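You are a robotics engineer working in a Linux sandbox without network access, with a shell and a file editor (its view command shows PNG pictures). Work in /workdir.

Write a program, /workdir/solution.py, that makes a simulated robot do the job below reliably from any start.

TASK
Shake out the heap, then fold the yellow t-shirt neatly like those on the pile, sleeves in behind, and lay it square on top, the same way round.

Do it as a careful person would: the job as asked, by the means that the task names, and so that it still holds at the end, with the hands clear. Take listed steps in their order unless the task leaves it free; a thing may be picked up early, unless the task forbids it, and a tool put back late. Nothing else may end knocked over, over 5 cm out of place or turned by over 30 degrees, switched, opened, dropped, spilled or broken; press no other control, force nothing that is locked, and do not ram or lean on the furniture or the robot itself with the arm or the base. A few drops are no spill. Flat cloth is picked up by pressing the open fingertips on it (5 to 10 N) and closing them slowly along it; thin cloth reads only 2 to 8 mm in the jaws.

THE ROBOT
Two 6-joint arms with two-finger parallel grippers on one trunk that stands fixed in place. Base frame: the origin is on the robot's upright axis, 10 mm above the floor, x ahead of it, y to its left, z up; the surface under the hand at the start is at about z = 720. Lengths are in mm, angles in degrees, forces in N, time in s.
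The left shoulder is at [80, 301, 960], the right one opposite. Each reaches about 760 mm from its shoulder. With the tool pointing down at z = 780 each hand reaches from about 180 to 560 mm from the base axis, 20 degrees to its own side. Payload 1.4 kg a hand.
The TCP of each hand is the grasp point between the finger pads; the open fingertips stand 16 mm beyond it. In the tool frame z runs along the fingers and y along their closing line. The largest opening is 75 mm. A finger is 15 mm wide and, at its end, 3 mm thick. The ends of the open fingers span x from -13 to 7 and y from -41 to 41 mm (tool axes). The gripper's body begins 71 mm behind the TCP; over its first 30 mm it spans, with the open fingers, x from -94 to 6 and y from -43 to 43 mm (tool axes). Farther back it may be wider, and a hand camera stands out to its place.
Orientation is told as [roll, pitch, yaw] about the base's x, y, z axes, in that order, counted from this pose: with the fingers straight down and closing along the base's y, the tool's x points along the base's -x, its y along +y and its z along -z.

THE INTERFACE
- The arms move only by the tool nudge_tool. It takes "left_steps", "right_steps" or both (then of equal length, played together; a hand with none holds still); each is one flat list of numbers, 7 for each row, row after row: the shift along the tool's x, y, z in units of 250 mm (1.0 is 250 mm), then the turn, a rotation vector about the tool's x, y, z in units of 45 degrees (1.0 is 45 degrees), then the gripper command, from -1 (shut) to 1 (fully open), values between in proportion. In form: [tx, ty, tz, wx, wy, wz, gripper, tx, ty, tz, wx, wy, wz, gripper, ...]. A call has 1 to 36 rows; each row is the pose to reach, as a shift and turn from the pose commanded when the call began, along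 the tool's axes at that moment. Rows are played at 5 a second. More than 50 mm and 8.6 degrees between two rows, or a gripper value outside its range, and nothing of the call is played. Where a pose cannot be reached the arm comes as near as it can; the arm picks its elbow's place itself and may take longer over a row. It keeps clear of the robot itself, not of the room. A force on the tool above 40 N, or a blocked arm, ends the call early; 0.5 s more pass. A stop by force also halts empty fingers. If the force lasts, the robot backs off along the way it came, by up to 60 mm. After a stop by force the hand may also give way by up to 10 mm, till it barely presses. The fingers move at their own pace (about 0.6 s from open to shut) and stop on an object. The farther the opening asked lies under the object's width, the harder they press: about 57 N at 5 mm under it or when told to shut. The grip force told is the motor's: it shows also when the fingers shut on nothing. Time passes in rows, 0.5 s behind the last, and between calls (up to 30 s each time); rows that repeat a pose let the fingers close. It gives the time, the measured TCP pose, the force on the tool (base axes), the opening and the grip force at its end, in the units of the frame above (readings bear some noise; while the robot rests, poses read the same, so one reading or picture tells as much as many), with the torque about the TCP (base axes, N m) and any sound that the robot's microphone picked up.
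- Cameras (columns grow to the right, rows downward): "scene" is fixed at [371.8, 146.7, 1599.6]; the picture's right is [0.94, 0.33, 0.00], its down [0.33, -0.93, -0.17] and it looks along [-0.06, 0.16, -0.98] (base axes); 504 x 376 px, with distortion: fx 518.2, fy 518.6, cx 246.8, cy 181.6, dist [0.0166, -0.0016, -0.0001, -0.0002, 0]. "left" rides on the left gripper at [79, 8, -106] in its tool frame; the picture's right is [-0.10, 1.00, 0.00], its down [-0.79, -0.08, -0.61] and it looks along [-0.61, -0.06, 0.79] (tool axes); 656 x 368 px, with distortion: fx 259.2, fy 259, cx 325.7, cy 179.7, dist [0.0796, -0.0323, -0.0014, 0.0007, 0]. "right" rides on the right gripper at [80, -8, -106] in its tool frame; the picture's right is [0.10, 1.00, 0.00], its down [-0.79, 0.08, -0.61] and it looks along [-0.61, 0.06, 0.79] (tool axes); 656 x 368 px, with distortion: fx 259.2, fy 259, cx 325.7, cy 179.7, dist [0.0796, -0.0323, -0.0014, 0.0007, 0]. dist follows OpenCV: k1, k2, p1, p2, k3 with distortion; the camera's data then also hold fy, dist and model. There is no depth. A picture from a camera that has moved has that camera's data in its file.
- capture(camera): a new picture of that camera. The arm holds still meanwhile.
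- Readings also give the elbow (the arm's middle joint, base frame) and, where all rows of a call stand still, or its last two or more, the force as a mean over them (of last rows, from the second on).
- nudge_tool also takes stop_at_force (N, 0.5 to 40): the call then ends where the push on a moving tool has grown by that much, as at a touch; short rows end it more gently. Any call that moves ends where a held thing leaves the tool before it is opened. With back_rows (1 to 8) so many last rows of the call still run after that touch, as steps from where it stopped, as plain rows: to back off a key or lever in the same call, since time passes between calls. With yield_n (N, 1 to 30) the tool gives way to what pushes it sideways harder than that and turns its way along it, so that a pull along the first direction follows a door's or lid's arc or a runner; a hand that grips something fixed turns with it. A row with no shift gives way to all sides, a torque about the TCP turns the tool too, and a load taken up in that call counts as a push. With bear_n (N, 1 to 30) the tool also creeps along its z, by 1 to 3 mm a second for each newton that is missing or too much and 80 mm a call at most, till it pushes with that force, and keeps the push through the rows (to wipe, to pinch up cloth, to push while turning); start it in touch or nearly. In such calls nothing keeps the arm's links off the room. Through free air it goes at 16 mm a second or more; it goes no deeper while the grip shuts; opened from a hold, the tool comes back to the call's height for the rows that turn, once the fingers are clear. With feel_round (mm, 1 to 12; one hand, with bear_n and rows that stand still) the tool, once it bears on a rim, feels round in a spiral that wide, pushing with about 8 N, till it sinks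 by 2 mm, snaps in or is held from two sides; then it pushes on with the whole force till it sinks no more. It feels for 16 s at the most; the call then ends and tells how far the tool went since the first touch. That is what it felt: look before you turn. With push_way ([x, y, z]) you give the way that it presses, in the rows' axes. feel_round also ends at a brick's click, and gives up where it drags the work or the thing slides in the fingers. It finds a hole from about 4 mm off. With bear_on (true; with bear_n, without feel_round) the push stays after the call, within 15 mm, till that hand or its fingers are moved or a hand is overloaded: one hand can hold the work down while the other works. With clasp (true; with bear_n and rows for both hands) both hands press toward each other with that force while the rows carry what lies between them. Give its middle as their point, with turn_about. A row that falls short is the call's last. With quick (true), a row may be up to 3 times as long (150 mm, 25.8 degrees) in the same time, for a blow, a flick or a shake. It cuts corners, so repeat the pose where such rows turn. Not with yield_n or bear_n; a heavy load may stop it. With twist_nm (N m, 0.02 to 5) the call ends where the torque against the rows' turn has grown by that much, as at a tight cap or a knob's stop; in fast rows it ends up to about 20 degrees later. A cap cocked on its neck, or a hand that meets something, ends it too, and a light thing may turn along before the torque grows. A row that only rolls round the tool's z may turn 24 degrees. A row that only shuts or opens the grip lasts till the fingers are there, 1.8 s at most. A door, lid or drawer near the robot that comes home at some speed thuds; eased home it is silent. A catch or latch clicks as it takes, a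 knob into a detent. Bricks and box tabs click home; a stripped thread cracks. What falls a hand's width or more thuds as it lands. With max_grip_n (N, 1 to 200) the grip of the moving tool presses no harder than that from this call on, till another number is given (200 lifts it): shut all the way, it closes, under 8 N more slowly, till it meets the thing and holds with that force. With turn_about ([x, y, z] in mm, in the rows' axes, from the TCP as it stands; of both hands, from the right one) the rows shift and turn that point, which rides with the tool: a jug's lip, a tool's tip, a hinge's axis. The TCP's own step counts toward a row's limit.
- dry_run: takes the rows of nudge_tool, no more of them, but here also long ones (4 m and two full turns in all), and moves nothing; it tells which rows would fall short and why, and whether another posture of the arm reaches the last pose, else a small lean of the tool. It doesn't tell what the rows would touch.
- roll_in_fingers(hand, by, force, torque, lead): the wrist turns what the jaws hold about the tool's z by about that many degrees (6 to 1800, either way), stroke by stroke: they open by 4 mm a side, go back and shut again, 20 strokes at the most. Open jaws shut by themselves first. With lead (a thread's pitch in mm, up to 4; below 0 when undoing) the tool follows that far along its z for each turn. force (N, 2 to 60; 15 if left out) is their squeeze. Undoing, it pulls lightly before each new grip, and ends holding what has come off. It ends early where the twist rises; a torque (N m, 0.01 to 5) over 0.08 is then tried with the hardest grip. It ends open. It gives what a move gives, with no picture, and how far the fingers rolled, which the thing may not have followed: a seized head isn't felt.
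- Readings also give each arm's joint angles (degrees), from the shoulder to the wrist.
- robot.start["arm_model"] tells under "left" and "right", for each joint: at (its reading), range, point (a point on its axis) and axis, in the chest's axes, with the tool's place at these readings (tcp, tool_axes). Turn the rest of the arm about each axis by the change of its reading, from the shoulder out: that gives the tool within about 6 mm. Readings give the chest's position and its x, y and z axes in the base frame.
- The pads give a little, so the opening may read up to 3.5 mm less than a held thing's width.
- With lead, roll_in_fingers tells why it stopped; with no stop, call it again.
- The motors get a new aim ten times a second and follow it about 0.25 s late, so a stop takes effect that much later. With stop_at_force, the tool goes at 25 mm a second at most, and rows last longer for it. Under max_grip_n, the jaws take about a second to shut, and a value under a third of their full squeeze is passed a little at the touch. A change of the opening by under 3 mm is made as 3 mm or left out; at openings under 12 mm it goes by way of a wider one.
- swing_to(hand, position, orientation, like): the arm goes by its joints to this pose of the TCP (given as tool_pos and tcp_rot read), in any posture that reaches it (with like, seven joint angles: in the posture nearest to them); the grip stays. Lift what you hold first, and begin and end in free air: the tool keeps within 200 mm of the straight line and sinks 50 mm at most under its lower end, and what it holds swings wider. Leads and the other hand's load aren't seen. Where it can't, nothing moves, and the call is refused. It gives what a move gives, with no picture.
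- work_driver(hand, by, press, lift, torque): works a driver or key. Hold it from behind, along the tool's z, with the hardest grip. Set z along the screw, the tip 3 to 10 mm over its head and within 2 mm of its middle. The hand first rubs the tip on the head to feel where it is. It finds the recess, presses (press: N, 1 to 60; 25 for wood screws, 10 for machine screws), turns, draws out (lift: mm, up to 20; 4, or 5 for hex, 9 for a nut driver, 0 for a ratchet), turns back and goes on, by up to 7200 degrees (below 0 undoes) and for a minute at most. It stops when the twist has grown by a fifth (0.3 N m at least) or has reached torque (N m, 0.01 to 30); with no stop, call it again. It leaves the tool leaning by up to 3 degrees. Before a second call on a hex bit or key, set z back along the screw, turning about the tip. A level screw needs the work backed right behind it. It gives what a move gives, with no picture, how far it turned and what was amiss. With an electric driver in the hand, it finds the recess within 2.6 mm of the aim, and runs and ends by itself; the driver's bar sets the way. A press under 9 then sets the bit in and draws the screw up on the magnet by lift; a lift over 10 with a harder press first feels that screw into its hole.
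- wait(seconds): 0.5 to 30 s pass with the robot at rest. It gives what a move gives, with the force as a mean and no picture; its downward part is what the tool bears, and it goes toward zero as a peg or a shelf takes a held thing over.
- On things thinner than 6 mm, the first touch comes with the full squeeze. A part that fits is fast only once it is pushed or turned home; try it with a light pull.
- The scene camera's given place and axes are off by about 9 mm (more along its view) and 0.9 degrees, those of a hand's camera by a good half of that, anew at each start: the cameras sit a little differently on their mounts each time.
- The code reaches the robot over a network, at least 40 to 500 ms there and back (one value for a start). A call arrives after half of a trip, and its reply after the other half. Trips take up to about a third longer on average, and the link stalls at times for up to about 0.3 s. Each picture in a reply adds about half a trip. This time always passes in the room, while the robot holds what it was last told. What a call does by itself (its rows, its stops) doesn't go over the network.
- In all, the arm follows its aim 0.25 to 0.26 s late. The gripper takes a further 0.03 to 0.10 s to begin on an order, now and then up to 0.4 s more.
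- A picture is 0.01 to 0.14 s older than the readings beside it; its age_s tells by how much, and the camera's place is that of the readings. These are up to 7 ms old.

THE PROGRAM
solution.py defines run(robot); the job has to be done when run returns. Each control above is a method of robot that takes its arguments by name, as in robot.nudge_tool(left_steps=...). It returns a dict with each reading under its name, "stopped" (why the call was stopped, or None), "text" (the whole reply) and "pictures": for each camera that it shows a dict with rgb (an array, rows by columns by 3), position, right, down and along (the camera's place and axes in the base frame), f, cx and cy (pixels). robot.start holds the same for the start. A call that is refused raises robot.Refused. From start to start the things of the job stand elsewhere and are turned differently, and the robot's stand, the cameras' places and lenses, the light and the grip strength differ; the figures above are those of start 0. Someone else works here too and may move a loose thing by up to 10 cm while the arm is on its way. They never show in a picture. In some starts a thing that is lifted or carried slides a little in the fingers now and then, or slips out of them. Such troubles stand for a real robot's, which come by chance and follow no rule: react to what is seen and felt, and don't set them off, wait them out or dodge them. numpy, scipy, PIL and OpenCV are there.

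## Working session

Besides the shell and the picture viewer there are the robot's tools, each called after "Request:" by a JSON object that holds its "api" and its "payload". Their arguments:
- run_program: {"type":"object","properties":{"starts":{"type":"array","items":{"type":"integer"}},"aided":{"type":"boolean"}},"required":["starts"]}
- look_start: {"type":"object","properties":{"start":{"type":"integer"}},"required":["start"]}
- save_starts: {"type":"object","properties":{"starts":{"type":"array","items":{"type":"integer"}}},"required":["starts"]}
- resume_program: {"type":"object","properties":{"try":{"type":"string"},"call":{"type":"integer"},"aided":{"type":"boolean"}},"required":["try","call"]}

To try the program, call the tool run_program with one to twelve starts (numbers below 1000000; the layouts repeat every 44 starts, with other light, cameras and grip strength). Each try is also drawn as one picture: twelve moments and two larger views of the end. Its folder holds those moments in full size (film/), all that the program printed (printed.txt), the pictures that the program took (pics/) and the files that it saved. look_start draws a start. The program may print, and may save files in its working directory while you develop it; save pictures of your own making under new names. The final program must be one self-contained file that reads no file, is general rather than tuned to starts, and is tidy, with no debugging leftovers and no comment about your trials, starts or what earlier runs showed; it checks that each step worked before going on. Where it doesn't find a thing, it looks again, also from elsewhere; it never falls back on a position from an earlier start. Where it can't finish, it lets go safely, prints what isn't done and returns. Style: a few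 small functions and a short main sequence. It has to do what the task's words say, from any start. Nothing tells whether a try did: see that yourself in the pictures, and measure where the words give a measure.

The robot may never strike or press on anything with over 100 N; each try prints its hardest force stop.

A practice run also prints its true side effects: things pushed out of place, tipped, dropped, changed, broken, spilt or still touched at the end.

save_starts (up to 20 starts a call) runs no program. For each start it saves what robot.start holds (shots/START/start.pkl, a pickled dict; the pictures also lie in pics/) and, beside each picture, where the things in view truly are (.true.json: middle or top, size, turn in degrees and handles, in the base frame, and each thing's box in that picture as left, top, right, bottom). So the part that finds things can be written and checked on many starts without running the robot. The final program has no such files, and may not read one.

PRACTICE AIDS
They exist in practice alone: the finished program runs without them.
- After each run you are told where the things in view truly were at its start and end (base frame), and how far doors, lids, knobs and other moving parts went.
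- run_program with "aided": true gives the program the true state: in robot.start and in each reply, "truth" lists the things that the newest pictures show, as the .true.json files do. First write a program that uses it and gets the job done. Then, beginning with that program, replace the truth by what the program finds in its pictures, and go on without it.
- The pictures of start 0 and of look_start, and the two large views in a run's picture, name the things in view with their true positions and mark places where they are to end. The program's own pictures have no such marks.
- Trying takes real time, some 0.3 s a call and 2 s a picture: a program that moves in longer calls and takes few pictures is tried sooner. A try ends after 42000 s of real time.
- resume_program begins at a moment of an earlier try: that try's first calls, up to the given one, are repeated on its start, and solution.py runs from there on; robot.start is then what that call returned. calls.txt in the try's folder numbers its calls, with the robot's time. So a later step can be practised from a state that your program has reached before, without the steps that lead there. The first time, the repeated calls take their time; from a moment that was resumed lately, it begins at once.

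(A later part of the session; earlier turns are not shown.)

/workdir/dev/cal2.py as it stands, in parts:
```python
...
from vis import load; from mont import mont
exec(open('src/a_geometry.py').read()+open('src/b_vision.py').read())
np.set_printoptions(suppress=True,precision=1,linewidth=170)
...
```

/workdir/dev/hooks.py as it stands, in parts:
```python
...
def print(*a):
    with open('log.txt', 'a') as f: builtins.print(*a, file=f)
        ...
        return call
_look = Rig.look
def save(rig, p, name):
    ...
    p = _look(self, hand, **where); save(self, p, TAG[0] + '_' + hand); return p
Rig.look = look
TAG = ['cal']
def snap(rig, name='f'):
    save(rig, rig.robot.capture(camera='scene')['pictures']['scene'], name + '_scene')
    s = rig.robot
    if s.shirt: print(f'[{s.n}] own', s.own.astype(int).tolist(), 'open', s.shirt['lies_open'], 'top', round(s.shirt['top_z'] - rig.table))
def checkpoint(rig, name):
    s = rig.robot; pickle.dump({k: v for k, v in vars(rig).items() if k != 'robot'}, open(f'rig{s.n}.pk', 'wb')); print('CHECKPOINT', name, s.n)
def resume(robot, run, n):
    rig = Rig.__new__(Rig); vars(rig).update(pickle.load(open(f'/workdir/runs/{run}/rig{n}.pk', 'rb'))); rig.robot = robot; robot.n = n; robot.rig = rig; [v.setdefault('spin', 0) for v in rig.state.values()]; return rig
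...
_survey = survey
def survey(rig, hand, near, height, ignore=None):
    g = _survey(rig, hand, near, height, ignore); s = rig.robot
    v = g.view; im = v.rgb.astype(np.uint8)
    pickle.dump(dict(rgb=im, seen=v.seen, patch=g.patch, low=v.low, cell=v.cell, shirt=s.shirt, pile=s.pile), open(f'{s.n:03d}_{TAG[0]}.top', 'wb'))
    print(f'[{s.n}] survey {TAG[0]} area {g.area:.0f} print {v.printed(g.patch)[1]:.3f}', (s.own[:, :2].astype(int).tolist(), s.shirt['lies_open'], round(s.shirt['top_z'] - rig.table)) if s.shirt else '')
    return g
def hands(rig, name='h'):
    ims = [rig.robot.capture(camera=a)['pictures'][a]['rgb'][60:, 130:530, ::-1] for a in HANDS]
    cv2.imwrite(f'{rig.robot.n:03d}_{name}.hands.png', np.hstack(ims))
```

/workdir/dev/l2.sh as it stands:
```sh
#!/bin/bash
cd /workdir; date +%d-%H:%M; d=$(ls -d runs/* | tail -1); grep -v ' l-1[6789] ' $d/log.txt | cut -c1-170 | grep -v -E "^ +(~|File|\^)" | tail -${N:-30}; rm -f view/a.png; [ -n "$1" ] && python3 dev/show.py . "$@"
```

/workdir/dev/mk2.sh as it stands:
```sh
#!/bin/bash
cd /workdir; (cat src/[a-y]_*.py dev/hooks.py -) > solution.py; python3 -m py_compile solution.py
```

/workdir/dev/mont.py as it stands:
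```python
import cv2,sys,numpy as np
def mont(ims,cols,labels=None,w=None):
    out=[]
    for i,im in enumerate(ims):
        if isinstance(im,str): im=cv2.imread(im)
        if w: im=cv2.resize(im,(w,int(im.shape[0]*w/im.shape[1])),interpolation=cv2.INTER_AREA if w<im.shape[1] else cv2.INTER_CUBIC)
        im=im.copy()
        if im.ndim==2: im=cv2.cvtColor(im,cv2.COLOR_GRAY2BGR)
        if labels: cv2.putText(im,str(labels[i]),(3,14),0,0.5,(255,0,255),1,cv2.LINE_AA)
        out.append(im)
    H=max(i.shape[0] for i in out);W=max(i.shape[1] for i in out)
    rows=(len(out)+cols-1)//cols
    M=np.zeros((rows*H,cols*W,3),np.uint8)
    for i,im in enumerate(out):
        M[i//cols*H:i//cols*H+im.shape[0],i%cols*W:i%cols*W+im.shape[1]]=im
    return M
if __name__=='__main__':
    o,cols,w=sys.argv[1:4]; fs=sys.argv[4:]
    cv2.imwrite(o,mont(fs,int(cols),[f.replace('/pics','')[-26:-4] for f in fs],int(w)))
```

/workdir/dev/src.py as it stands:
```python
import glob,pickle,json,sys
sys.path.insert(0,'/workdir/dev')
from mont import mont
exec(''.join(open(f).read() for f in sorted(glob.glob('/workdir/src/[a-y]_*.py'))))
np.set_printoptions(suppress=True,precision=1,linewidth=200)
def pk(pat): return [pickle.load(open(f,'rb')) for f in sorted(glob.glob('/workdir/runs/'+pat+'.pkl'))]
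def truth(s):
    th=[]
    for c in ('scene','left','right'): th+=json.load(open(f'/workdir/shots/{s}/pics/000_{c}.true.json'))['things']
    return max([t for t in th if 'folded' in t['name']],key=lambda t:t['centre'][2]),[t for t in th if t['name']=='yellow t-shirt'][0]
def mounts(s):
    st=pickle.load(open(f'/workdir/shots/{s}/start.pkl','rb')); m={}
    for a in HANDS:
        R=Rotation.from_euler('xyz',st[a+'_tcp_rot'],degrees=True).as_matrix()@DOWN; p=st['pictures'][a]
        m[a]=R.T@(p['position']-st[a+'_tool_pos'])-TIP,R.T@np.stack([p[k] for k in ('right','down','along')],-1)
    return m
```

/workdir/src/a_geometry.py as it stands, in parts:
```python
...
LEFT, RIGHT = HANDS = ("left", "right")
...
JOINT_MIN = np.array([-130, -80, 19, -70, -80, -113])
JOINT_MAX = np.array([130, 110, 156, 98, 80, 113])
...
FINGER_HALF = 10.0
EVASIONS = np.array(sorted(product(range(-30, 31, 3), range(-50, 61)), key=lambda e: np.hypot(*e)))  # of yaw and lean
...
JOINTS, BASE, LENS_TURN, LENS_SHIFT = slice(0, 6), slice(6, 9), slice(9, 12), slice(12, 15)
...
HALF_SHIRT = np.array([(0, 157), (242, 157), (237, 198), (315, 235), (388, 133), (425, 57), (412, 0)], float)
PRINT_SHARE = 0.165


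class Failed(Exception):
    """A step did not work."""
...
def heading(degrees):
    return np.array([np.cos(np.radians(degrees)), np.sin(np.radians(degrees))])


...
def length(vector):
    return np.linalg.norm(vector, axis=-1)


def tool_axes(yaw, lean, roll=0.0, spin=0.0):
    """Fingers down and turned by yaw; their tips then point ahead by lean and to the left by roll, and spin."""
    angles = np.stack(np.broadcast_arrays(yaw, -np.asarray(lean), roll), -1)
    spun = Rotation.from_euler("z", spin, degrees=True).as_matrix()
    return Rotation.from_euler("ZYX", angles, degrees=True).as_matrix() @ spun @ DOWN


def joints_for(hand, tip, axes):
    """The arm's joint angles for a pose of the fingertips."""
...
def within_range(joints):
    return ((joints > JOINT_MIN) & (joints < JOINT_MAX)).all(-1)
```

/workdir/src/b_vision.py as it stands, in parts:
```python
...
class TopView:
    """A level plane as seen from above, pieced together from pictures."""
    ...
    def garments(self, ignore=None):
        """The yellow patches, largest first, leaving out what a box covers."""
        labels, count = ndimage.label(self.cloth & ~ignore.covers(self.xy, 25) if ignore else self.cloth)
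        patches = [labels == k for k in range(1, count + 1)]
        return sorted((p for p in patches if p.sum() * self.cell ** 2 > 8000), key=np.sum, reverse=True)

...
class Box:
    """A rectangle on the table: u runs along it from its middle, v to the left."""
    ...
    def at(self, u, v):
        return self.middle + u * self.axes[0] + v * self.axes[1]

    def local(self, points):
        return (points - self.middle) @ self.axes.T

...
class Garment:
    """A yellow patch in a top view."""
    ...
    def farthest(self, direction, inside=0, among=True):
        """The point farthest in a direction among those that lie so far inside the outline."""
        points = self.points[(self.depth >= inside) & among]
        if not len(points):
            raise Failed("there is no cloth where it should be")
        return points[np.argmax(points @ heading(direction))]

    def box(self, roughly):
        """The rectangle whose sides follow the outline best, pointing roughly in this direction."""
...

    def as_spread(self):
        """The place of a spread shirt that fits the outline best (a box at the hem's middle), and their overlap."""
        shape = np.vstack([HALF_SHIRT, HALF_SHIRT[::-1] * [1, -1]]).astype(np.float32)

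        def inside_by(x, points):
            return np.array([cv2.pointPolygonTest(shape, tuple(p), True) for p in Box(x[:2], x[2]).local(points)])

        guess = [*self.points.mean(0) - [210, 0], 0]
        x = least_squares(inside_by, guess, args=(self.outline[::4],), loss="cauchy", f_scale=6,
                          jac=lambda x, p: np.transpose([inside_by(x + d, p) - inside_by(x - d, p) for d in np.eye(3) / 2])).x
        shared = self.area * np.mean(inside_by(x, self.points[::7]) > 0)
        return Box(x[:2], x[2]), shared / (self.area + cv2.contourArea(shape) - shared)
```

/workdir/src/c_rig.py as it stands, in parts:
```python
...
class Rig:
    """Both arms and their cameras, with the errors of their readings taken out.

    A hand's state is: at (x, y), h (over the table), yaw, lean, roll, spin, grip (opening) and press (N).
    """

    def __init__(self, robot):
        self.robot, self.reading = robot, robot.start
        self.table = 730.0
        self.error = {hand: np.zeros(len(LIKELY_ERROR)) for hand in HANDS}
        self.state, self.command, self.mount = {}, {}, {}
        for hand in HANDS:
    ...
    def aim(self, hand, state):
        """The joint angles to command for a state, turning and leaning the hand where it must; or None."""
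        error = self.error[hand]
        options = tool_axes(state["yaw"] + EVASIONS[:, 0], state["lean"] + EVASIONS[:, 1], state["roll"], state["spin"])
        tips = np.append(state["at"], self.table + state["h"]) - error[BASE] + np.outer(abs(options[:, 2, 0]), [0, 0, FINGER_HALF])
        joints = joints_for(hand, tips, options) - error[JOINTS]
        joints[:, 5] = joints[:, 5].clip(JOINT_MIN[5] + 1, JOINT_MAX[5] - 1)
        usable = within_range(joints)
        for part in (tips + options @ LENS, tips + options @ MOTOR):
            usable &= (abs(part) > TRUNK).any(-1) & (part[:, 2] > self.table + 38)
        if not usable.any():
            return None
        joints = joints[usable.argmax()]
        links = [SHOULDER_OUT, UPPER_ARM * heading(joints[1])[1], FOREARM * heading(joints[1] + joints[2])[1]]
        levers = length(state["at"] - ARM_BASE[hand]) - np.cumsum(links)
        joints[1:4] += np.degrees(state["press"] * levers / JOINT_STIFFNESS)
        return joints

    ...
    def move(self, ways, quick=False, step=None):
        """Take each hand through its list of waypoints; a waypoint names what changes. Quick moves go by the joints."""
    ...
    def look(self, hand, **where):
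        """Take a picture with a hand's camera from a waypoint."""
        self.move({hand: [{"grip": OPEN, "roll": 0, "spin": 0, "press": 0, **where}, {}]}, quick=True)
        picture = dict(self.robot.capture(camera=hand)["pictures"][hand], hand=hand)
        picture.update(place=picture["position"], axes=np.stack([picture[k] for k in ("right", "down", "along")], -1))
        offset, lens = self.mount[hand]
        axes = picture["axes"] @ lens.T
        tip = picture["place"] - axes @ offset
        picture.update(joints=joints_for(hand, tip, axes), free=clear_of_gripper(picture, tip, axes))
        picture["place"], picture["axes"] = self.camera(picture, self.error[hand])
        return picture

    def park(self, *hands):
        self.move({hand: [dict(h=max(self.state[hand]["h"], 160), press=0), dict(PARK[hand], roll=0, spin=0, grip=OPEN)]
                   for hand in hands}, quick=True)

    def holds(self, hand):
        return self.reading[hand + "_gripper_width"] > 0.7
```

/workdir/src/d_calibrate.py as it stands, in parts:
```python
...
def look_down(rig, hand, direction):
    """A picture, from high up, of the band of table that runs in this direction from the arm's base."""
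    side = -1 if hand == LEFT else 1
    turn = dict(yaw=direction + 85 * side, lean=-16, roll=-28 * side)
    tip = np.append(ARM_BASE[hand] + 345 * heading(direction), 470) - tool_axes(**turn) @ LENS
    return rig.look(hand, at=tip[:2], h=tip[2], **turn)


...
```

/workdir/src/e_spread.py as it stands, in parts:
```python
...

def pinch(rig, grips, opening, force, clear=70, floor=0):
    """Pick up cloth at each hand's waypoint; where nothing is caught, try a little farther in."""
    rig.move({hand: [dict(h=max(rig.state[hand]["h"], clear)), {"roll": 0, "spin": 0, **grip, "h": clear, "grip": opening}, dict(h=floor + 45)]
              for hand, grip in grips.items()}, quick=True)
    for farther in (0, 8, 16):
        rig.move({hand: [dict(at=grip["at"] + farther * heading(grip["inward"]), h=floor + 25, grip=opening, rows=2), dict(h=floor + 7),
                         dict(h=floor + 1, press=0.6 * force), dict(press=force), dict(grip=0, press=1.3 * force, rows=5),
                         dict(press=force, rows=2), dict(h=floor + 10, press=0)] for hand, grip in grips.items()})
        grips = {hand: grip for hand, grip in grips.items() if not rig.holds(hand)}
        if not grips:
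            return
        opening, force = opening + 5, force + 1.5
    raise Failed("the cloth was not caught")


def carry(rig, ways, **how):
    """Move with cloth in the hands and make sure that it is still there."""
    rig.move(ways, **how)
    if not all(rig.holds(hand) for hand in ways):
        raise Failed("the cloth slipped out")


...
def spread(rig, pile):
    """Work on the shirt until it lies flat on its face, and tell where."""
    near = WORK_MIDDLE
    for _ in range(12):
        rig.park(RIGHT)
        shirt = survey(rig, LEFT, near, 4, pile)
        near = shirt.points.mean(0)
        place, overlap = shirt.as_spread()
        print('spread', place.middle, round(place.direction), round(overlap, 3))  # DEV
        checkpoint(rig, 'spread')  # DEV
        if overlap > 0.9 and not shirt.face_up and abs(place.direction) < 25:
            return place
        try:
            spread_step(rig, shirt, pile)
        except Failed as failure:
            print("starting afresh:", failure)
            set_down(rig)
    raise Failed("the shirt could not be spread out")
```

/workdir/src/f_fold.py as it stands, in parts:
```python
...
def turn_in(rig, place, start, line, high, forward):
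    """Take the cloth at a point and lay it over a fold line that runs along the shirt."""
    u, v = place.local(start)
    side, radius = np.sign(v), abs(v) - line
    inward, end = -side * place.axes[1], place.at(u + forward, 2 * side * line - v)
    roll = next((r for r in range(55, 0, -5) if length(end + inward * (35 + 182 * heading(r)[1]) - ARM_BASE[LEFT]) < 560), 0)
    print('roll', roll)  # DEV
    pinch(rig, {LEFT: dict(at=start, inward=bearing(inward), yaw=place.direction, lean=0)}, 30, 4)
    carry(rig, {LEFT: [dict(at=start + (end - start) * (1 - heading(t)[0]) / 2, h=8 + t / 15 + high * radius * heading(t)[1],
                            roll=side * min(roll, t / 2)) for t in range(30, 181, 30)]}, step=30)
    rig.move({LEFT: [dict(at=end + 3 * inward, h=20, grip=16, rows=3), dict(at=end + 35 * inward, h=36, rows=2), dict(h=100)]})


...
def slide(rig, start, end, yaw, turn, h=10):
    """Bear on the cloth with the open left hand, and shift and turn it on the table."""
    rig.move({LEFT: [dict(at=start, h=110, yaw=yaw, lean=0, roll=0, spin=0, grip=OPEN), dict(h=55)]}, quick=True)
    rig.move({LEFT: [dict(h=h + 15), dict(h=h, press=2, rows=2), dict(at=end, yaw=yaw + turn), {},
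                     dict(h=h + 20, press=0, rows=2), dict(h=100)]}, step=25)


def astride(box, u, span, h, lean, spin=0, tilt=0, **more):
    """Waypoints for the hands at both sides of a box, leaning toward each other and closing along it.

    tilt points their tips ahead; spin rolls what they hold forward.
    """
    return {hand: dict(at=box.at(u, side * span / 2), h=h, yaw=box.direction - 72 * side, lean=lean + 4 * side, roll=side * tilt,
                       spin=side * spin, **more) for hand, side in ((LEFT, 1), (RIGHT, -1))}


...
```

View /workdir/view/a.png

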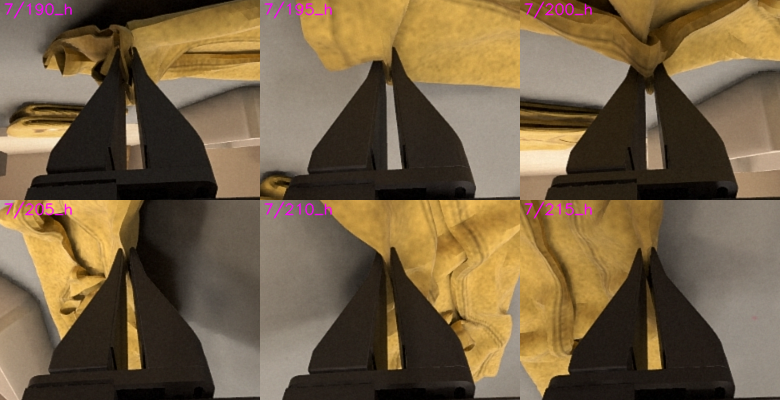

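```bash
cd /workdir
python3 - <<'E'
s=open('src/c_rig.py').read()
old=s[s.index("        error = self.error[hand]\n        options"):s.index("        usable = within_range(joints)\n")]
new='''        error, spin = self.error[hand], 0
        tip = np.append(state["at"], self.table + state["h"]) - error[BASE]
        for _ in range(3):
            wrist = (joints_for(hand, tip, tool_axes(state["yaw"], state["lean"], state["roll"], spin)) - error[JOINTS])[5]
            spin += np.clip(state["spin"] - spin, JOINT_MIN[5] + 3 - wrist, JOINT_MAX[5] - 3 - wrist)
        options = tool_axes(state["yaw"] + EVASIONS[:, 0], state["lean"] + EVASIONS[:, 1], state["roll"], spin)
        tips = tip + np.outer(abs(options[:, 2, 0]), [0, 0, FINGER_HALF])
        joints = joints_for(hand, tips, options) - error[JOINTS]
'''
open('src/c_rig.py','w').write(s.replace(old,new))
s=open('src/f_fold.py').read()
s=s[:s.index("def astride")]+'''def astride(box, *points):
    """Waypoints (u, span, h, lean, flip, more) for the hands at both sides of a box, leaning toward each other.

    flip turns what they hold forward over its end.
    """
    return {hand: [dict(at=box.at(u, side * span / 2), h=h, yaw=box.direction - 90 * side, lean=lean, roll=0,
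                        spin=90 + side * flip, **more) for u, span, h, lean, flip, more in points]
            for hand, side in ((LEFT, 1), (RIGHT, -1))}


def nip(rig, box, u, opening, lean=24, depth=20):
    """Take both side edges through all their layers, the outer fingers sweeping in along the table."""
    wide, narrow, low = box.size[1] - 10, box.size[1] - 2 * depth, opening / 2 * heading(lean)[1] + 1
    rig.move(astride(box, (u, wide + 30, 130, lean, 0, dict(grip=opening)), (u, wide, 65, lean, 0, {})), quick=True)
    rig.move(astride(box, *[(u, span, h, lean, 0, more) for span, h, more in (
        (wide, low + 30, {}), (wide, low + 11, {}), (wide, low, dict(press=2.5)), (wide, low, dict(press=4)),
        (narrow + 1, 1, dict(grip=0, rows=6)), (narrow, 1, dict(rows=2)), (narrow, 14, dict(press=0)))]))
    return narrow


def fold_across(rig, strip):
    """Lift the hem, which draws the strip nearer, and lay it over toward the collar."""
    hem = Box(strip.at(-strip.size[0] / 2, 0), strip.direction, strip.size)
    span = nip(rig, hem, 20, 50)
    hands(rig)  # DEV
    hem = Box(hem.at(240 - hem.middle[0], 0), hem.direction)
    way = [(55, 70, 35, 35), (30, 160, 40, 65), (5, 255, 45, 90), (70, 210, 45, 110), (125, 140, 45, 135),
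           (180, 60, 45, 165), (205, 36, 45, 180), (220, 32, 45, 180)]
    carry(rig, astride(hem, *[(u, span, h, lean, flip, {}) for u, h, lean, flip in way[:3]]), step=30)
    snap(rig, 'up'); hands(rig)  # DEV
    carry(rig, astride(hem, *[(u, span, h, lean, flip, {}) for u, h, lean, flip in way[3:]]), step=30)
    snap(rig, 'up')  # DEV
    rig.move(astride(hem, (220, span + 4, 33, 45, 180, dict(grip=20, rows=3)), (220, span + 70, 48, 45, 180, dict(rows=2)),
                     (220, span + 100, 110, 45, 180, {})))
'''
open('src/f_fold.py','w').write(s)
s=open('dev/hooks.py').read()
s=s.replace("[60:, 130:530, ::-1]","[40:290, 170:490, ::-1]")
open('dev/hooks.py','w').write(s)
E
python3 dev/fake.py <<'E'
hands=snap=lambda *a:print([joints_for(h,*rig.command[h]).round() for h in HANDS])
rig.park(LEFT,RIGHT)
fold_across(rig,Box((484,303.5),2.8,(416,174)))
E
dev/mk2.sh <<'E'
def main(robot):
    rig = resume(robot, '046_start7', 186); pile = Box(*rig.pb); TAG[0]='sd'
    fold_across(rig,Box(*rig.sb)); rig.park(RIGHT)
    b = survey(rig, LEFT, np.array([400,330]), 15, pile).box(0); print(b.middle, b.direction, b.size)
    rig.sb=(b.middle, b.direction, b.size); checkpoint(rig, 'packet')
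E
```

```text
rows 7 gap 193@0 camh 328 camx 999 l [227. 635. 967.] lean -0..10 r [ 284. -480.  987.] lean -0..10
rows 11 gap 152@10 camh 174 camx 207 l [289. 383. 810.] lean -0..8 r [304. 206. 810.] lean 2..13
rows 13 gap 122@12 camh 89 camx 207 l [290. 368. 759.] lean -0..-0 r [303. 221. 759.] lean 2..3
[array([ 27.,  33., 110.,  48., -22., -26.]), array([ 66.,  59.,  58.,  41.,  11., 110.])]
rows 19 gap 103@18 camh 131 camx 209 l [ 241.  361. 1004.] lean -41..-3 r [ 249.  211. 1001.] lean 3..45
[array([ 46., -13., 102.,  98., -17.,  67.]), array([66., 34., 50., 54., 19., 20.])]
[array([ 46., -13., 102.,  98., -17.,  67.]), array([66., 34., 50., 54., 19., 20.])]
rows 20 gap 116@0 camh 107 camx 316 l [459. 380. 778.] lean -39..-19 r [459. 223. 772.] lean 0..45
[array([ 31.,  58.,  69.,  78., -39., 110.]), array([ 42.,  84.,  21.,  32.,  32., -61.])]
rows 7 gap 138@0 camh 107 camx 371 l [456. 429. 856.] lean -23..-18 r [462. 174. 851.] lean -0..0
```

Request:
{"api": "resume_program", "payload": {"try": "046_start7", "call": 186, "aided": true}}

```text
start 7: the program ran to its end; ended at 283 s after 4 calls; force stops 1, the hardest at 40 N; side effects: gift tee is still touched; picture: runs/048_start7/film.png
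truly, at the start (base frame, mm): yellow t-shirt middle [401.0, 321.0, 771.0], its own corners (two of the hem, then the upper outer ends) [[406.0, 242.0, 741.0], [397.0, 314.0, 741.0], [499.0, 371.0, 741.0], [324.0, 266.0, 741.0]], the middle of its top edge [423.0, 405.0, 745.0], 20% lying open; folded yellow t-shirt middle [319.0, -70.0, 771.0], turned -103.0 degrees; folded yellow t-shirt middle [329.0, -70.0, 750.0], turned -105.0 degrees
truly, at the end (base frame, mm): yellow t-shirt middle [510.0, 310.0, 748.0], its own corners (two of the hem, then the upper outer ends) [[303.0, 289.0, 763.0], [294.0, 331.0, 760.0], [595.0, 299.0, 772.0], [601.0, 322.0, 751.0]], the middle of its top edge [704.0, 321.0, 742.0], 50% lying open; folded yellow t-shirt middle [329.0, -70.0, 750.0], turned -105.0 degrees; folded yellow t-shirt middle [319.0, -70.0, 771.0], turned -103.0 degrees; laundry basket middle [687.0, -15.0, 782.0], turned -97.0 degrees
CRASH
```

```bash
cd /workdir; dev/l2.sh sd,h 3 1 140 150
```

```text
04-03:52
[187 t=279 w=2] L [294 378  68] l0 e[2 2 4] g49.3 R [302 210  68] l3 e[ 1 -2  2] g49.9 
[188 t=281 w=6] L [292 377  14] l-0 e[-2 16  0] g41.2 R [298 207  11] l3 e[ -2 -20  -3] g49.9 stopped in row 5 (right hand): the force on the tool passed its limit at 40 
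Traceback (most recent call last):
<run_path>.Failed: stopped in row 5 (right hand): the force on the tool passed its limit at 40 N (the readings are from after the stop); the commanded pose is now the mea
Traceback (most recent call last):
  File "/workdir/dev/show.py", line 33, in <module>
    cv2.imwrite('/workdir/view/a.png',mont(ims,int(cols),lab))
                                      ~~~~^^^^^^^^^^^^^^^^^^^
  File "/workdir/dev/mont.py", line 11, in mont
    H=max(i.shape[0] for i in out);W=max(i.shape[1] for i in out)
ValueError: max() iterable argument is empty
```

View /workdir/view/a.png

```text
The path /workdir/view/a.png does not exist. Please provide a valid path.
```

```bash
cd /workdir; python3 - <<'E'
s=open('src/f_fold.py').read()
s=s.replace("(wide, low + 30, {}), (wide, low + 11, {}), (wide, low, dict(press=2.5)), (wide, low, dict(press=4)),","(wide, low + 30, {}), (wide, low + 14, {}), (wide, low, dict(rows=3)), (wide, low, dict(press=3, rows=3)),")
open('src/f_fold.py','w').write(s)
E
dev/mk2.sh <<'E'
def main(robot):
    rig = resume(robot, '046_start7', 186); pile = Box(*rig.pb); TAG[0]='sd'
    fold_across(rig,Box(*rig.sb)); rig.park(RIGHT)
    b = survey(rig, LEFT, np.array([400,330]), 15, pile).box(0); print(b.middle, b.direction, b.size)
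    rig.sb=(b.middle, b.direction, b.size); checkpoint(rig, 'packet')
E
```

```text
(no output)
```

Request:
{"api": "resume_program", "payload": {"try": "046_start7", "call": 186, "aided": true}}

```text
start 7: the program ran to its end; ended at 290 s after 5 calls; force stops 0; side effects: gift tee is still touched; picture: runs/049_start7/film.png
truly, at the start (base frame, mm): yellow t-shirt middle [401.0, 321.0, 771.0], its own corners (two of the hem, then the upper outer ends) [[406.0, 242.0, 741.0], [397.0, 314.0, 741.0], [499.0, 371.0, 741.0], [324.0, 266.0, 741.0]], the middle of its top edge [423.0, 405.0, 745.0], 20% lying open; folded yellow t-shirt middle [319.0, -70.0, 771.0], turned -103.0 degrees; folded yellow t-shirt middle [329.0, -70.0, 750.0], turned -105.0 degrees
truly, at the end (base frame, mm): yellow t-shirt middle [322.0, 366.0, 807.0], its own corners (two of the hem, then the upper outer ends) [[298.0, 302.0, 783.0], [278.0, 360.0, 976.0], [370.0, 356.0, 769.0], [376.0, 385.0, 752.0]], the middle of its top edge [476.0, 357.0, 742.0], 27% lying open; folded yellow t-shirt middle [319.0, -70.0, 771.0], turned -103.0 degrees; folded yellow t-shirt middle [329.0, -70.0, 750.0], turned -105.0 degrees
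CRASH
```

```bash
cd /workdir; dev/l2.sh sd,h 3 1 140 150
```

```text
04-03:55
[187 t=279 w=2] L [295 378  68] l0 e[2 1 4] g49.3 R [301 210  68] l3 e[ 1 -2  3] g49.9 
[188 t=284 w=26] L [294 361  15] l0 e[1 0 1] g3.2 R [299 220   3] l3 e[ -1  -7 -11] g0.0 
[191 t=290 w=73] L [243 361 258] l-21 e[1 2 0] g2.9 R [251 223 261] l45 e[ 3 -1 -1] g0.0 
Traceback (most recent call last):
<run_path>.Failed: the cloth slipped out
```

View /workdir/view/a.png

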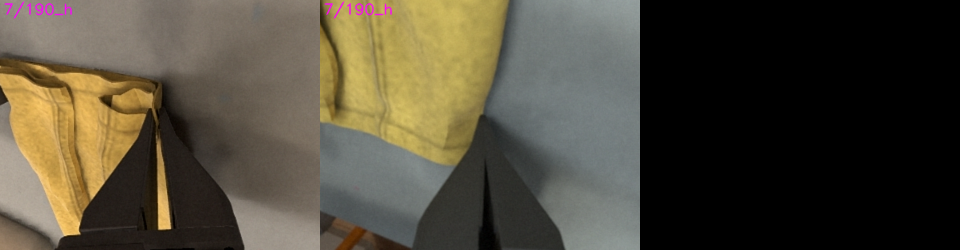

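```bash
cd /workdir; python3 - <<'E'
s=open('src/c_rig.py').read()
s=s.replace("tips = tip + np.outer(abs(options[:, 2, 0]), [0, 0, FINGER_HALF])","tips = tip + np.outer(abs(options[:, 2, :2]) @ [FINGER_HALF, state[\"grip\"] / 2], [0, 0, 1])")
s=s.replace("h (over the table)","h (of its lowest point over the table)")
open('src/c_rig.py','w').write(s)
s=open('src/d_calibrate.py').read()
s=s.replace("345 * heading(direction), 470)","345 * heading(direction), 453)")
open('src/d_calibrate.py','w').write(s)
s=open('src/e_spread.py').read()
old=s[s.index("def pinch("):s.index("def carry(")]
new='''def pinch(rig, grips, opening, force, clear=70, sweep=0, least=0.7):
    """Pick up cloth at each hand's waypoint; where too little is caught, try again farther in.

    With sweep, the hand starts so far outward and comes in as it closes, to take an edge through all its layers.
    """
    def inward(grip, by):
        return grip["at"] + by * heading(grip["inward"])

    rig.move({hand: [dict(h=max(rig.state[hand]["h"], clear)),
                     {"roll": 0, "spin": 0, **grip, "at": inward(grip, -sweep), "h": clear, "grip": opening}, dict(h=45)]
              for hand, grip in grips.items()}, quick=True)
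    for farther in (0, 8, 16):
        rig.move({hand: [dict(at=inward(grip, farther - sweep), h=30, grip=opening, rows=3), dict(h=12), dict(h=1, rows=2),
                         dict(press=force, rows=3), dict(at=inward(grip, farther), grip=0, press=1.3 * force, rows=5),
                         dict(press=force, rows=2), dict(h=12, press=0)] for hand, grip in grips.items()})
        grips = {hand: grip for hand, grip in grips.items() if not rig.holds(hand, least)}
        if not grips:
            return
        opening, force = opening + 5, force + 1
    raise Failed("the cloth was not caught")


'''
open('src/e_spread.py','w').write(s.replace(old,new))
s=open('src/c_rig.py').read()
s=s.replace("def holds(self, hand):","def holds(self, hand, least=0.7):").replace('_gripper_width"] > 0.7','_gripper_width"] > least')
open('src/c_rig.py','w').write(s)
s=open('src/f_fold.py').read()
s=s.replace("h=20, grip=16, rows=3), dict(at=end + 35 * inward, h=36","h=14, grip=16, rows=3), dict(at=end + 35 * inward, h=30")
old=s[s.index("def nip("):s.index("    hem = Box(hem.at(240")]
new='''def take_by_sides(rig, garment, box, inset, opening, least):
    """Take both side edges so far from the box's near end; gives the place between the hands and their distance."""
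    u, v = box.local(garment.points).T
    edges = v[abs(u + box.size[0] / 2 - inset) < 6]
    held, span = Box(box.at(inset - box.size[0] / 2, (edges.max() + edges.min()) / 2), box.direction), np.ptp(edges) - 2 * BITE
    grips = {hand: dict(point, inward=point["yaw"]) for hand, (point,) in astride(held, (0, span, 0, 18, 0, {})).items()}
    pinch(rig, grips, opening, 3, 130, opening / 2 - 6, least)
    return held, span


def fold_across(rig, shirt, strip):
    """Lift the hem, which draws the strip nearer, and lay it over toward the collar."""
    hem, span = take_by_sides(rig, shirt, strip, 20, 55, 2.7)
    hands(rig)  # DEV
'''
open('src/f_fold.py','w').write(s.replace(old,new))
s=open('src/a_geometry.py').read()
s=s.replace("PRINT_SHARE = 0.165\n","PRINT_SHARE = 0.165\nBITE = 20.0  # how far inside an edge the jaws meet\n")
open('src/a_geometry.py','w').write(s)
E
dev/mk2.sh <<'E'
def main(robot):
    rig = resume(robot, '046_start7', 186); pile = Box(*rig.pb)
    g = survey(rig, LEFT, np.array([480,300]), 8, pile); TAG[0]='sd'
    fold_across(rig,g,g.box(0)); rig.park(RIGHT)
    rig.g = survey(rig, LEFT, np.array([400,330]), 15, pile); b=rig.g.box(0); print(b.middle, b.direction, b.size)
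    del rig.g; rig.sb=(b.middle, b.direction, b.size); checkpoint(rig, 'packet')
E
```

```text
(no output)
```

Request:
{"api": "resume_program", "payload": {"try": "046_start7", "call": 186, "aided": true}}

```text
start 7: the program ran to its end; ended at 320 s after 22 calls; force stops 0; side effects: none; picture: runs/050_start7/film.png
truly, at the start (base frame, mm): yellow t-shirt middle [401.0, 321.0, 771.0], its own corners (two of the hem, then the upper outer ends) [[406.0, 242.0, 741.0], [397.0, 314.0, 741.0], [499.0, 371.0, 741.0], [324.0, 266.0, 741.0]], the middle of its top edge [423.0, 405.0, 745.0], 20% lying open; folded yellow t-shirt middle [319.0, -70.0, 771.0], turned -103.0 degrees; folded yellow t-shirt middle [329.0, -70.0, 750.0], turned -105.0 degrees
truly, at the end (base frame, mm): yellow t-shirt middle [384.0, 299.0, 755.0], its own corners (two of the hem, then the upper outer ends) [[495.0, 250.0, 747.0], [450.0, 393.0, 755.0], [394.0, 279.0, 758.0], [392.0, 308.0, 750.0]], the middle of its top edge [497.0, 311.0, 742.0], 27% lying open
```

```bash
cd /workdir; dev/l2.sh sd,h 3 1 140 150
```

```text
04-04:01
[190] survey cal area 72584 print 0.000 ([[303, 289], [295, 331], [595, 299], [601, 322], [704, 321]], 0.5, 43)
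[191 t=284 w=6] L [293 380  55] l0 e[ 1 -3  1] g54.2 R [301 215  61] l2 e[ 1 -2  8] g53.9 
[192 t=288 w=38] L [293 361  11] l-0 e[ 0  0 -1] g3.2 R [304 234   9] l1 e[ 5 -4 -3] g1.2 
[193 t=292 w=79] R [303 242   7] l1 e[ 4 -4 -5] g0.0 
[194 t=296 w=117] R [301 249   7] l1 e[ 2 -5 -5] g4.1 
[197 t=302 w=168] L [243 361 261] l-21 e[1 1 2] g2.9 R [250 236 257] l44 e[ 2  1 -5] g4.1 
[198] own [[271, 275, 1006], [275, 359, 990], [383, 282, 771], [382, 308, 752], [488, 307, 744]] open 0.31 top 283
[201 t=309 w=228] L [454 373  39] l-31 e[-3  3  3] g2.9 R [462 248  38] l0 e[-1  2  6] g4.1 
[202] own [[496, 249, 748], [450, 393, 753], [395, 279, 757], [392, 308, 750], [497, 311, 742]] open 0.27 top 51
[203 t=312 w=252] L [453 418 117] l-27 e[-1 -3 -3] g20.0 R [465 196 115] l0 e[-1  0 -2] g20.0 
[204 t=315 w=254] R [ 291 -479  243] l10 e[1 1 2] g75.1 
[208] survey sd area 39576 print 0.000 ([[495, 250], [450, 393], [394, 279], [392, 308], [497, 311]], 0.27, 50)
[379.8 297.1] 7.877776886524836 [212.1 185.7]
CHECKPOINT packet 208
```

View /workdir/view/a.png

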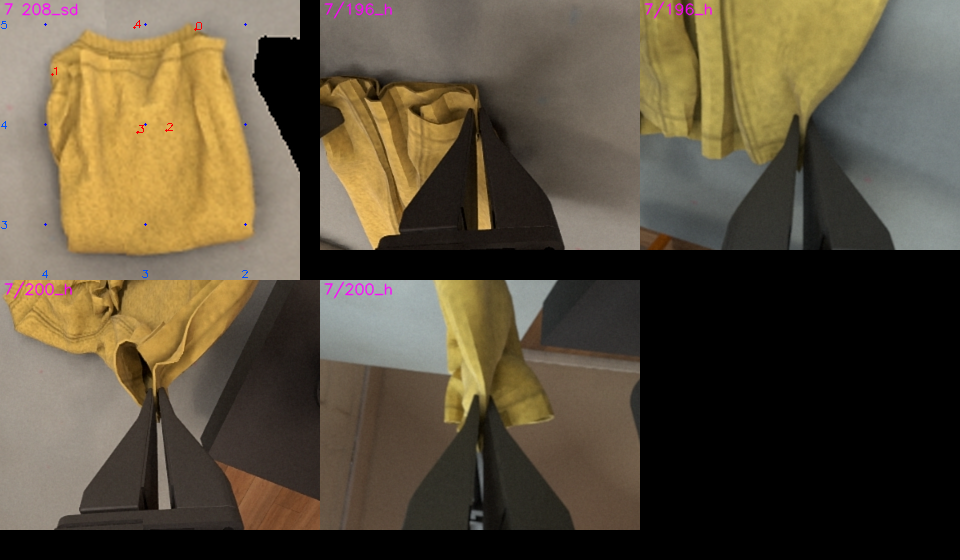

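```bash
cd /workdir; sed -i 's/^BITE = 20.0/BITE = 28.0/' src/a_geometry.py; sed -i 's/(0, span, 0, 18, 0, {})/(0, span, 0, 8, 0, {})/; s/pinch(rig, grips, opening, 3, 130, opening \/ 2 - 6, least)/pinch(rig, grips, opening, 4, 130, BITE + 16 - opening \/ 2, least)/; s/strip, 20, 55, 2.7/strip, 20, 66, 3.3/' src/f_fold.py
dev/mk2.sh <<'E'
def main(robot):
    rig = resume(robot, '046_start7', 186); pile = Box(*rig.pb)
    g = survey(rig, LEFT, np.array([480,300]), 8, pile); TAG[0]='sd'
    fold_across(rig,g,g.box(0)); rig.park(RIGHT)
    rig.g = survey(rig, LEFT, np.array([400,330]), 15, pile); b=rig.g.box(0); print(b.middle, b.direction, b.size)
    del rig.g; rig.sb=(b.middle, b.direction, b.size); checkpoint(rig, 'packet')
E
```

```text
(no output)
```

Request:
{"api": "resume_program", "payload": {"try": "046_start7", "call": 186, "aided": true}}

```text
start 7: the program ran to its end; ended at 312 s after 20 calls; force stops 0; side effects: none; picture: runs/051_start7/film.png
truly, at the start (base frame, mm): yellow t-shirt middle [401.0, 321.0, 771.0], its own corners (two of the hem, then the upper outer ends) [[406.0, 242.0, 741.0], [397.0, 314.0, 741.0], [499.0, 371.0, 741.0], [324.0, 266.0, 741.0]], the middle of its top edge [423.0, 405.0, 745.0], 20% lying open; folded yellow t-shirt middle [319.0, -70.0, 771.0], turned -103.0 degrees; folded yellow t-shirt middle [329.0, -70.0, 750.0], turned -105.0 degrees
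truly, at the end (base frame, mm): yellow t-shirt middle [356.0, 329.0, 753.0], its own corners (two of the hem, then the upper outer ends) [[487.0, 258.0, 741.0], [483.0, 380.0, 741.0], [348.0, 304.0, 759.0], [337.0, 343.0, 750.0]], the middle of its top edge [443.0, 348.0, 743.0], 31% lying open
```

```bash
cd /workdir; dev/l2.sh sd,h 3 1 140 150
```

```text
04-04:05
[190] survey cal area 73152 print 0.000 ([[303, 289], [295, 331], [595, 299], [601, 322], [704, 321]], 0.5, 43)
[191 t=284 w=6] L [289 366  47] l0 e[-4  1 -3] g65.8 R [293 229  51] l2 e[-7 -6 -2] g65.5 
[192 t=288 w=34] L [292 353  10] l-1 e[-1 -1 -2] g4.9 R [299 244   8] l1 e[ 0 -2 -4] g4.1 
[195 t=294 w=94] L [243 350 260] l-26 e[ 1 -2  1] g4.6 R [249 243 261] l45 e[ 1  0 -1] g3.8 
[196] own [[268, 283, 1008], [256, 343, 1000], [337, 314, 772], [332, 345, 756], [436, 342, 743]] open 0.26 top 292
[199 t=301 w=171] L [457 363  38] l-32 e[1 1 2] g4.3 R [461 254  36] l-0 e[-1  0  4] g3.8 
[200] own [[489, 258, 741], [474, 360, 778], [349, 305, 760], [338, 343, 750], [443, 347, 744]] open 0.29 top 67
[201 t=304 w=198] L [457 408 118] l-28 e[ 3 -4 -2] g20.6 R [466 205 111] l-0 e[ 1  1 -7] g20.3 
[202 t=306 w=201] R [ 295 -481  241] l10 e[ 5 -1 -1] g75.1 
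[206] survey sd area 45904 print 0.000 ([[487, 258], [483, 380], [348, 304], [337, 343], [443, 348]], 0.31, 41)
[365.5 321.2] 2.712354957005784 [226.8 202.2]
CHECKPOINT packet 206
```

View /workdir/view/a.png

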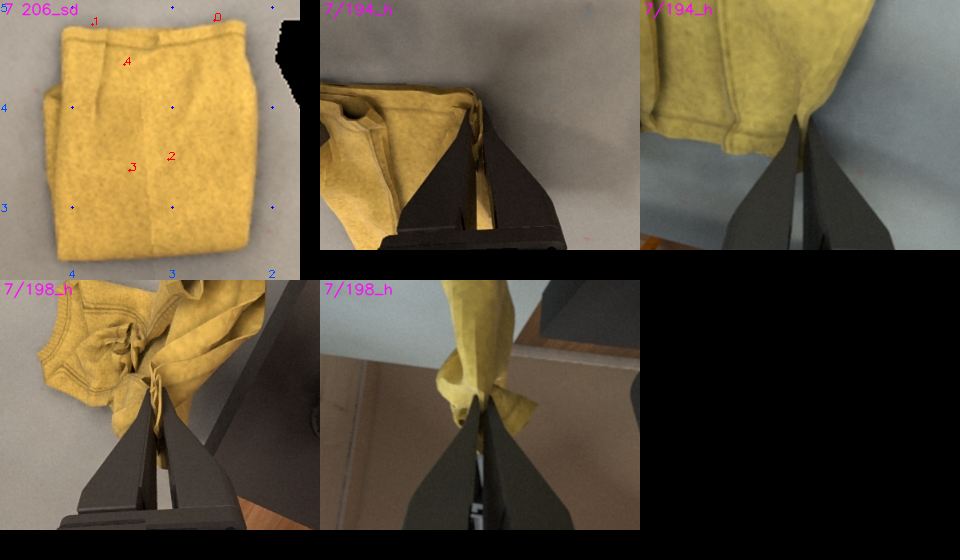

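```bash
cd /workdir
python3 - <<'E'
s=open('src/c_rig.py').read()
s=s.replace('''**where}, {}]}, quick=True)
        picture = dict''','''**where}, {}]}, quick=True)
        return self.picture(hand)

    def picture(self, hand):
        picture = dict''')
open('src/c_rig.py','w').write(s)
s=open('dev/hooks.py').read()
s=s.replace("_look = Rig.look","_look = Rig.picture").replace("Rig.look = look","Rig.picture = look")
s=s.replace("""    g = _survey(rig, hand, near, height, ignore); s = rig.robot
""","""    return keep(rig, _survey(rig, hand, near, height, ignore))
def keep(rig, g, **more):
    s = rig.robot
""").replace("shirt=s.shirt, pile=s.pile), open(f'{s.n:03d}_{TAG[0]}.top'","shirt=s.shirt, pile=s.pile, **more), open(f'{s.n:03d}_{TAG[0]}.top'")
s+='''def corners(b): return [b.at(i * b.size[0] / 2, j * b.size[1] / 2) for i, j in ((-1, -1), (-1, 1), (1, 1), (1, -1))]
'''
open('dev/hooks.py','w').write(s)

s=open('src/b_vision.py').read()
old=s[s.index("    def as_spread(self):"):]
new='''    def fit(self, half_shape, guess, among=True):
        """The place of a symmetrical shape that fits the outline best, and their overlap."""
        shape = np.vstack([half_shape, half_shape[::-1] * [1, -1]]).astype(np.float32)

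        def inside_by(x, points):
            return np.array([cv2.pointPolygonTest(shape, tuple(p), True) for p in Box(x[:2], x[2]).local(points)])

        outline = self.outline[among & (np.arange(len(self.outline)) % 3 == 0)]
        x = least_squares(inside_by, [*guess.middle, guess.direction], args=(outline,), loss="cauchy", f_scale=6,
                          jac=lambda x, p: np.transpose([inside_by(x + d, p) - inside_by(x - d, p) for d in np.eye(3) / 2])).x
        shared = self.area * np.mean(inside_by(x, self.points[::7]) > 0)
        return Box(x[:2], x[2]), shared / (self.area + cv2.contourArea(shape) - shared)
'''
open('src/b_vision.py','w').write(s.replace(old,new))
s=open('src/e_spread.py').read()
s=s.replace("shirt.as_spread()","shirt.fit(HALF_SHIRT, Box(near - [SHIRT_LENGTH / 2, 0], 0))")
open('src/e_spread.py','w').write(s)
s=open('src/a_geometry.py').read()
s=s.replace("PRINT_SHARE = 0.165\n","SHIRT_LENGTH = HALF_SHIRT[:, 0].max()\nPRINT_SHARE = 0.165\n")
open('src/a_geometry.py','w').write(s)

s=open('src/f_fold.py').read()
s=s[:s.index("def fold_across")]+'''def find_collar(rig, foot, width):
    """Where the collar end of the strip lies, while its hem is held up over the foot."""
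    view = TopView([rig.picture(LEFT)], rig.table + 8, foot.middle - [0, 170], foot.middle + [400, 170])
    patches = [patch for patch in view.garments() if patch[length(view.xy - foot.at(120, 0)) < 40].any()]
    if not patches:
        raise Failed("the collar is not to be seen")
    part = Garment(view, patches[0])
    end = foot.local(part.farthest(foot.direction, 6))[0] + 6
    shape = np.array([(0, width / 2), (np.interp(width / 2, *HALF_SHIRT[:-4:-1].T[::-1]), width / 2), *HALF_SHIRT[-2:]])
    collar, _ = part.fit(shape - [SHIRT_LENGTH, 0], Box(foot.at(end, 0), foot.direction), foot.local(part.outline)[:, 0] > end - 110)
    keep(rig, part, polys=[[collar.at(u - SHIRT_LENGTH, k * v) for k in (1, -1) for u, v in shape[::k]]]); print('collar', collar.middle, collar.direction)  # DEV
    return collar


def fold_across(rig, shirt, strip):
    """Lift the hem, which draws the strip nearer, and lay it over onto the shoulders."""
    hem, span = take_by_sides(rig, shirt, strip, 20, 66, 3.3)
    foot = Box(hem.at(245 - hem.middle[0], 0), hem.direction)
    carry(rig, astride(foot, span, [(50, 70, 35, 35), (25, 150, 40, 65), (0, 230, 45, 90), (0, 232, 45, 90)]), step=22)
    collar = find_collar(rig, foot, strip.size[1])
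    carry(rig, astride(collar, span, [(-185, 195, 45, 110), (-130, 135, 45, 135), (-75, 65, 45, 165),
                                      (-45, 36, 45, 180), (-30, 32, 45, 180)]), step=30)
    draw_away(rig)


def draw_away(rig):
    """Open both hands and draw them off sideways, which flattens the edges that they held."""
    outward = {hand: -heading(state["yaw"]) for hand, state in rig.state.items()}
    rig.move({hand: [dict(at=state["at"] + out * outward[hand], h=state["h"] + up, grip=20, rows=rows)
                     for out, up, rows in ((2, -6, 3), (40, 10, 3), (55, 75, 1))] for hand, state in rig.state.items()})
'''
old=s[s.index("def astride("):s.index("def take_by_sides")]
new='''def astride(box, span, way):
    """Waypoints for the hands at both sides of a box, leaning toward each other, from (u, h, lean, flip).

    flip turns what they hold forward over its end.
    """
    return {hand: [dict(at=box.at(u, side * span / 2), h=h, yaw=box.direction - 90 * side, lean=lean, roll=0,
                        spin=90 + side * flip) for u, h, lean, flip in way] for hand, side in ((LEFT, 1), (RIGHT, -1))}


'''
s=s.replace(old,new).replace("astride(held, (0, span, 0, 8, 0, {}))","astride(held, span, [(0, 0, 8, 0)])")
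open('src/f_fold.py','w').write(s)
E
dev/mk2.sh <<'E'
def main(robot):
    rig = resume(robot, '046_start7', 186); pile = Box(*rig.pb)
    g = survey(rig, LEFT, np.array([480,300]), 8, pile); TAG[0]='sd'
    fold_across(rig,g,g.box(0)); rig.park(RIGHT)
    b = survey(rig, LEFT, np.array([400,330]), 15, pile).box(0); print(b.middle, b.direction, b.size)
    rig.sb=(b.middle, b.direction, b.size); checkpoint(rig, 'packet')
    for k in range(2):
        turn = np.clip((180-b.direction)*1.1+10,-200,200)
        slide(rig, b.middle, (385,300), -turn/2, turn, 14)
        b = survey(rig, LEFT, np.array([400,330]), 15, pile).box(b.direction+turn*.8); print(turn, b.middle, b.direction, b.size)
        rig.sb=(b.middle, b.direction, b.size); checkpoint(rig, 'twisted')
        if abs(b.direction-180)<12: break
E
```

```text
(no output)
```

Request:
{"api": "resume_program", "payload": {"try": "046_start7", "call": 186, "aided": true}}

```text
start 7: the program ran to its end; ended at 298 s after 8 calls; force stops 0; side effects: gift tee is still touched; picture: runs/052_start7/film.png
truly, at the start (base frame, mm): yellow t-shirt middle [401.0, 321.0, 771.0], its own corners (two of the hem, then the upper outer ends) [[406.0, 242.0, 741.0], [397.0, 314.0, 741.0], [499.0, 371.0, 741.0], [324.0, 266.0, 741.0]], the middle of its top edge [423.0, 405.0, 745.0], 20% lying open; folded yellow t-shirt middle [319.0, -70.0, 771.0], turned -103.0 degrees; folded yellow t-shirt middle [329.0, -70.0, 750.0], turned -105.0 degrees
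truly, at the end (base frame, mm): yellow t-shirt middle [509.0, 313.0, 749.0], its own corners (two of the hem, then the upper outer ends) [[292.0, 289.0, 757.0], [295.0, 350.0, 748.0], [595.0, 299.0, 772.0], [600.0, 322.0, 751.0]], the middle of its top edge [704.0, 321.0, 742.0], 47% lying open; folded yellow t-shirt middle [329.0, -70.0, 750.0], turned -105.0 degrees; folded yellow t-shirt middle [319.0, -70.0, 771.0], turned -103.0 degrees
CRASH
```

```bash
cd /workdir; dev/l2.sh sd,h 4 1.1 160 150
```

```text
04-04:10
[190] survey cal area 73152 print 0.000 ([[303, 289], [295, 331], [595, 299], [601, 322], [704, 321]], 0.5, 43)
[191 t=284 w=6] L [289 366  47] l0 e[-4  1 -3] g65.8 R [293 229  51] l2 e[-7 -6 -2] g65.5 
[192 t=288 w=35] L [291 353  10] l-1 e[-2 -1 -2] g4.6 R [300 243   6] l0 e[ 1 -2 -6] g2.9 
[193 t=293 w=74] R [302 252   8] l-0 e[ 4 -2 -4] g3.2 
[194 t=297 w=115] R [302 259   9] l-0 e[ 4 -3 -4] g3.2 
Traceback (most recent call last):
<run_path>.Failed: the cloth was not caught
Traceback (most recent call last):
  File "/workdir/dev/show.py", line 33, in <module>
    cv2.imwrite('/workdir/view/a.png',mont(ims,int(cols),lab))
                                      ~~~~^^^^^^^^^^^^^^^^^^^
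  File "/workdir/dev/mont.py", line 11, in mont
    H=max(i.shape[0] for i in out);W=max(i.shape[1] for i in out)
ValueError: max() iterable argument is empty
```

View /workdir/view/a.png

```text
The path /workdir/view/a.png does not exist. Please provide a valid path.
```

```bash
cd /workdir; sed -i 's/strip, 20, 66, 3.3/strip, 20, 66, 2.5/' src/f_fold.py solution.py; sed -i 's/^    cv2.imwrite(.\/workdir\/view\/a.png/    if ims: cv2.imwrite('"'"'\/workdir\/view\/a.png/' dev/show.py; tail -1 dev/show.py
```

```text
    if ims: cv2.imwrite('/workdir/view/a.png',mont(ims,int(cols),lab))
```

Request:
{"api": "resume_program", "payload": {"try": "046_start7", "call": 186, "aided": true}}

```text
start 7: the program ran to its end; ended at 339 s after 30 calls; force stops 0; side effects: none; picture: runs/053_start7/film.png
truly, at the start (base frame, mm): yellow t-shirt middle [401.0, 321.0, 771.0], its own corners (two of the hem, then the upper outer ends) [[406.0, 242.0, 741.0], [397.0, 314.0, 741.0], [499.0, 371.0, 741.0], [324.0, 266.0, 741.0]], the middle of its top edge [423.0, 405.0, 745.0], 20% lying open; folded yellow t-shirt middle [319.0, -70.0, 771.0], turned -103.0 degrees; folded yellow t-shirt middle [329.0, -70.0, 750.0], turned -105.0 degrees
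truly, at the end (base frame, mm): yellow t-shirt middle [386.0, 286.0, 753.0], its own corners (two of the hem, then the upper outer ends) [[418.0, 392.0, 746.0], [303.0, 360.0, 751.0], [417.0, 303.0, 760.0], [383.0, 292.0, 750.0]], the middle of its top edge [370.0, 395.0, 741.0], 27% lying open
```

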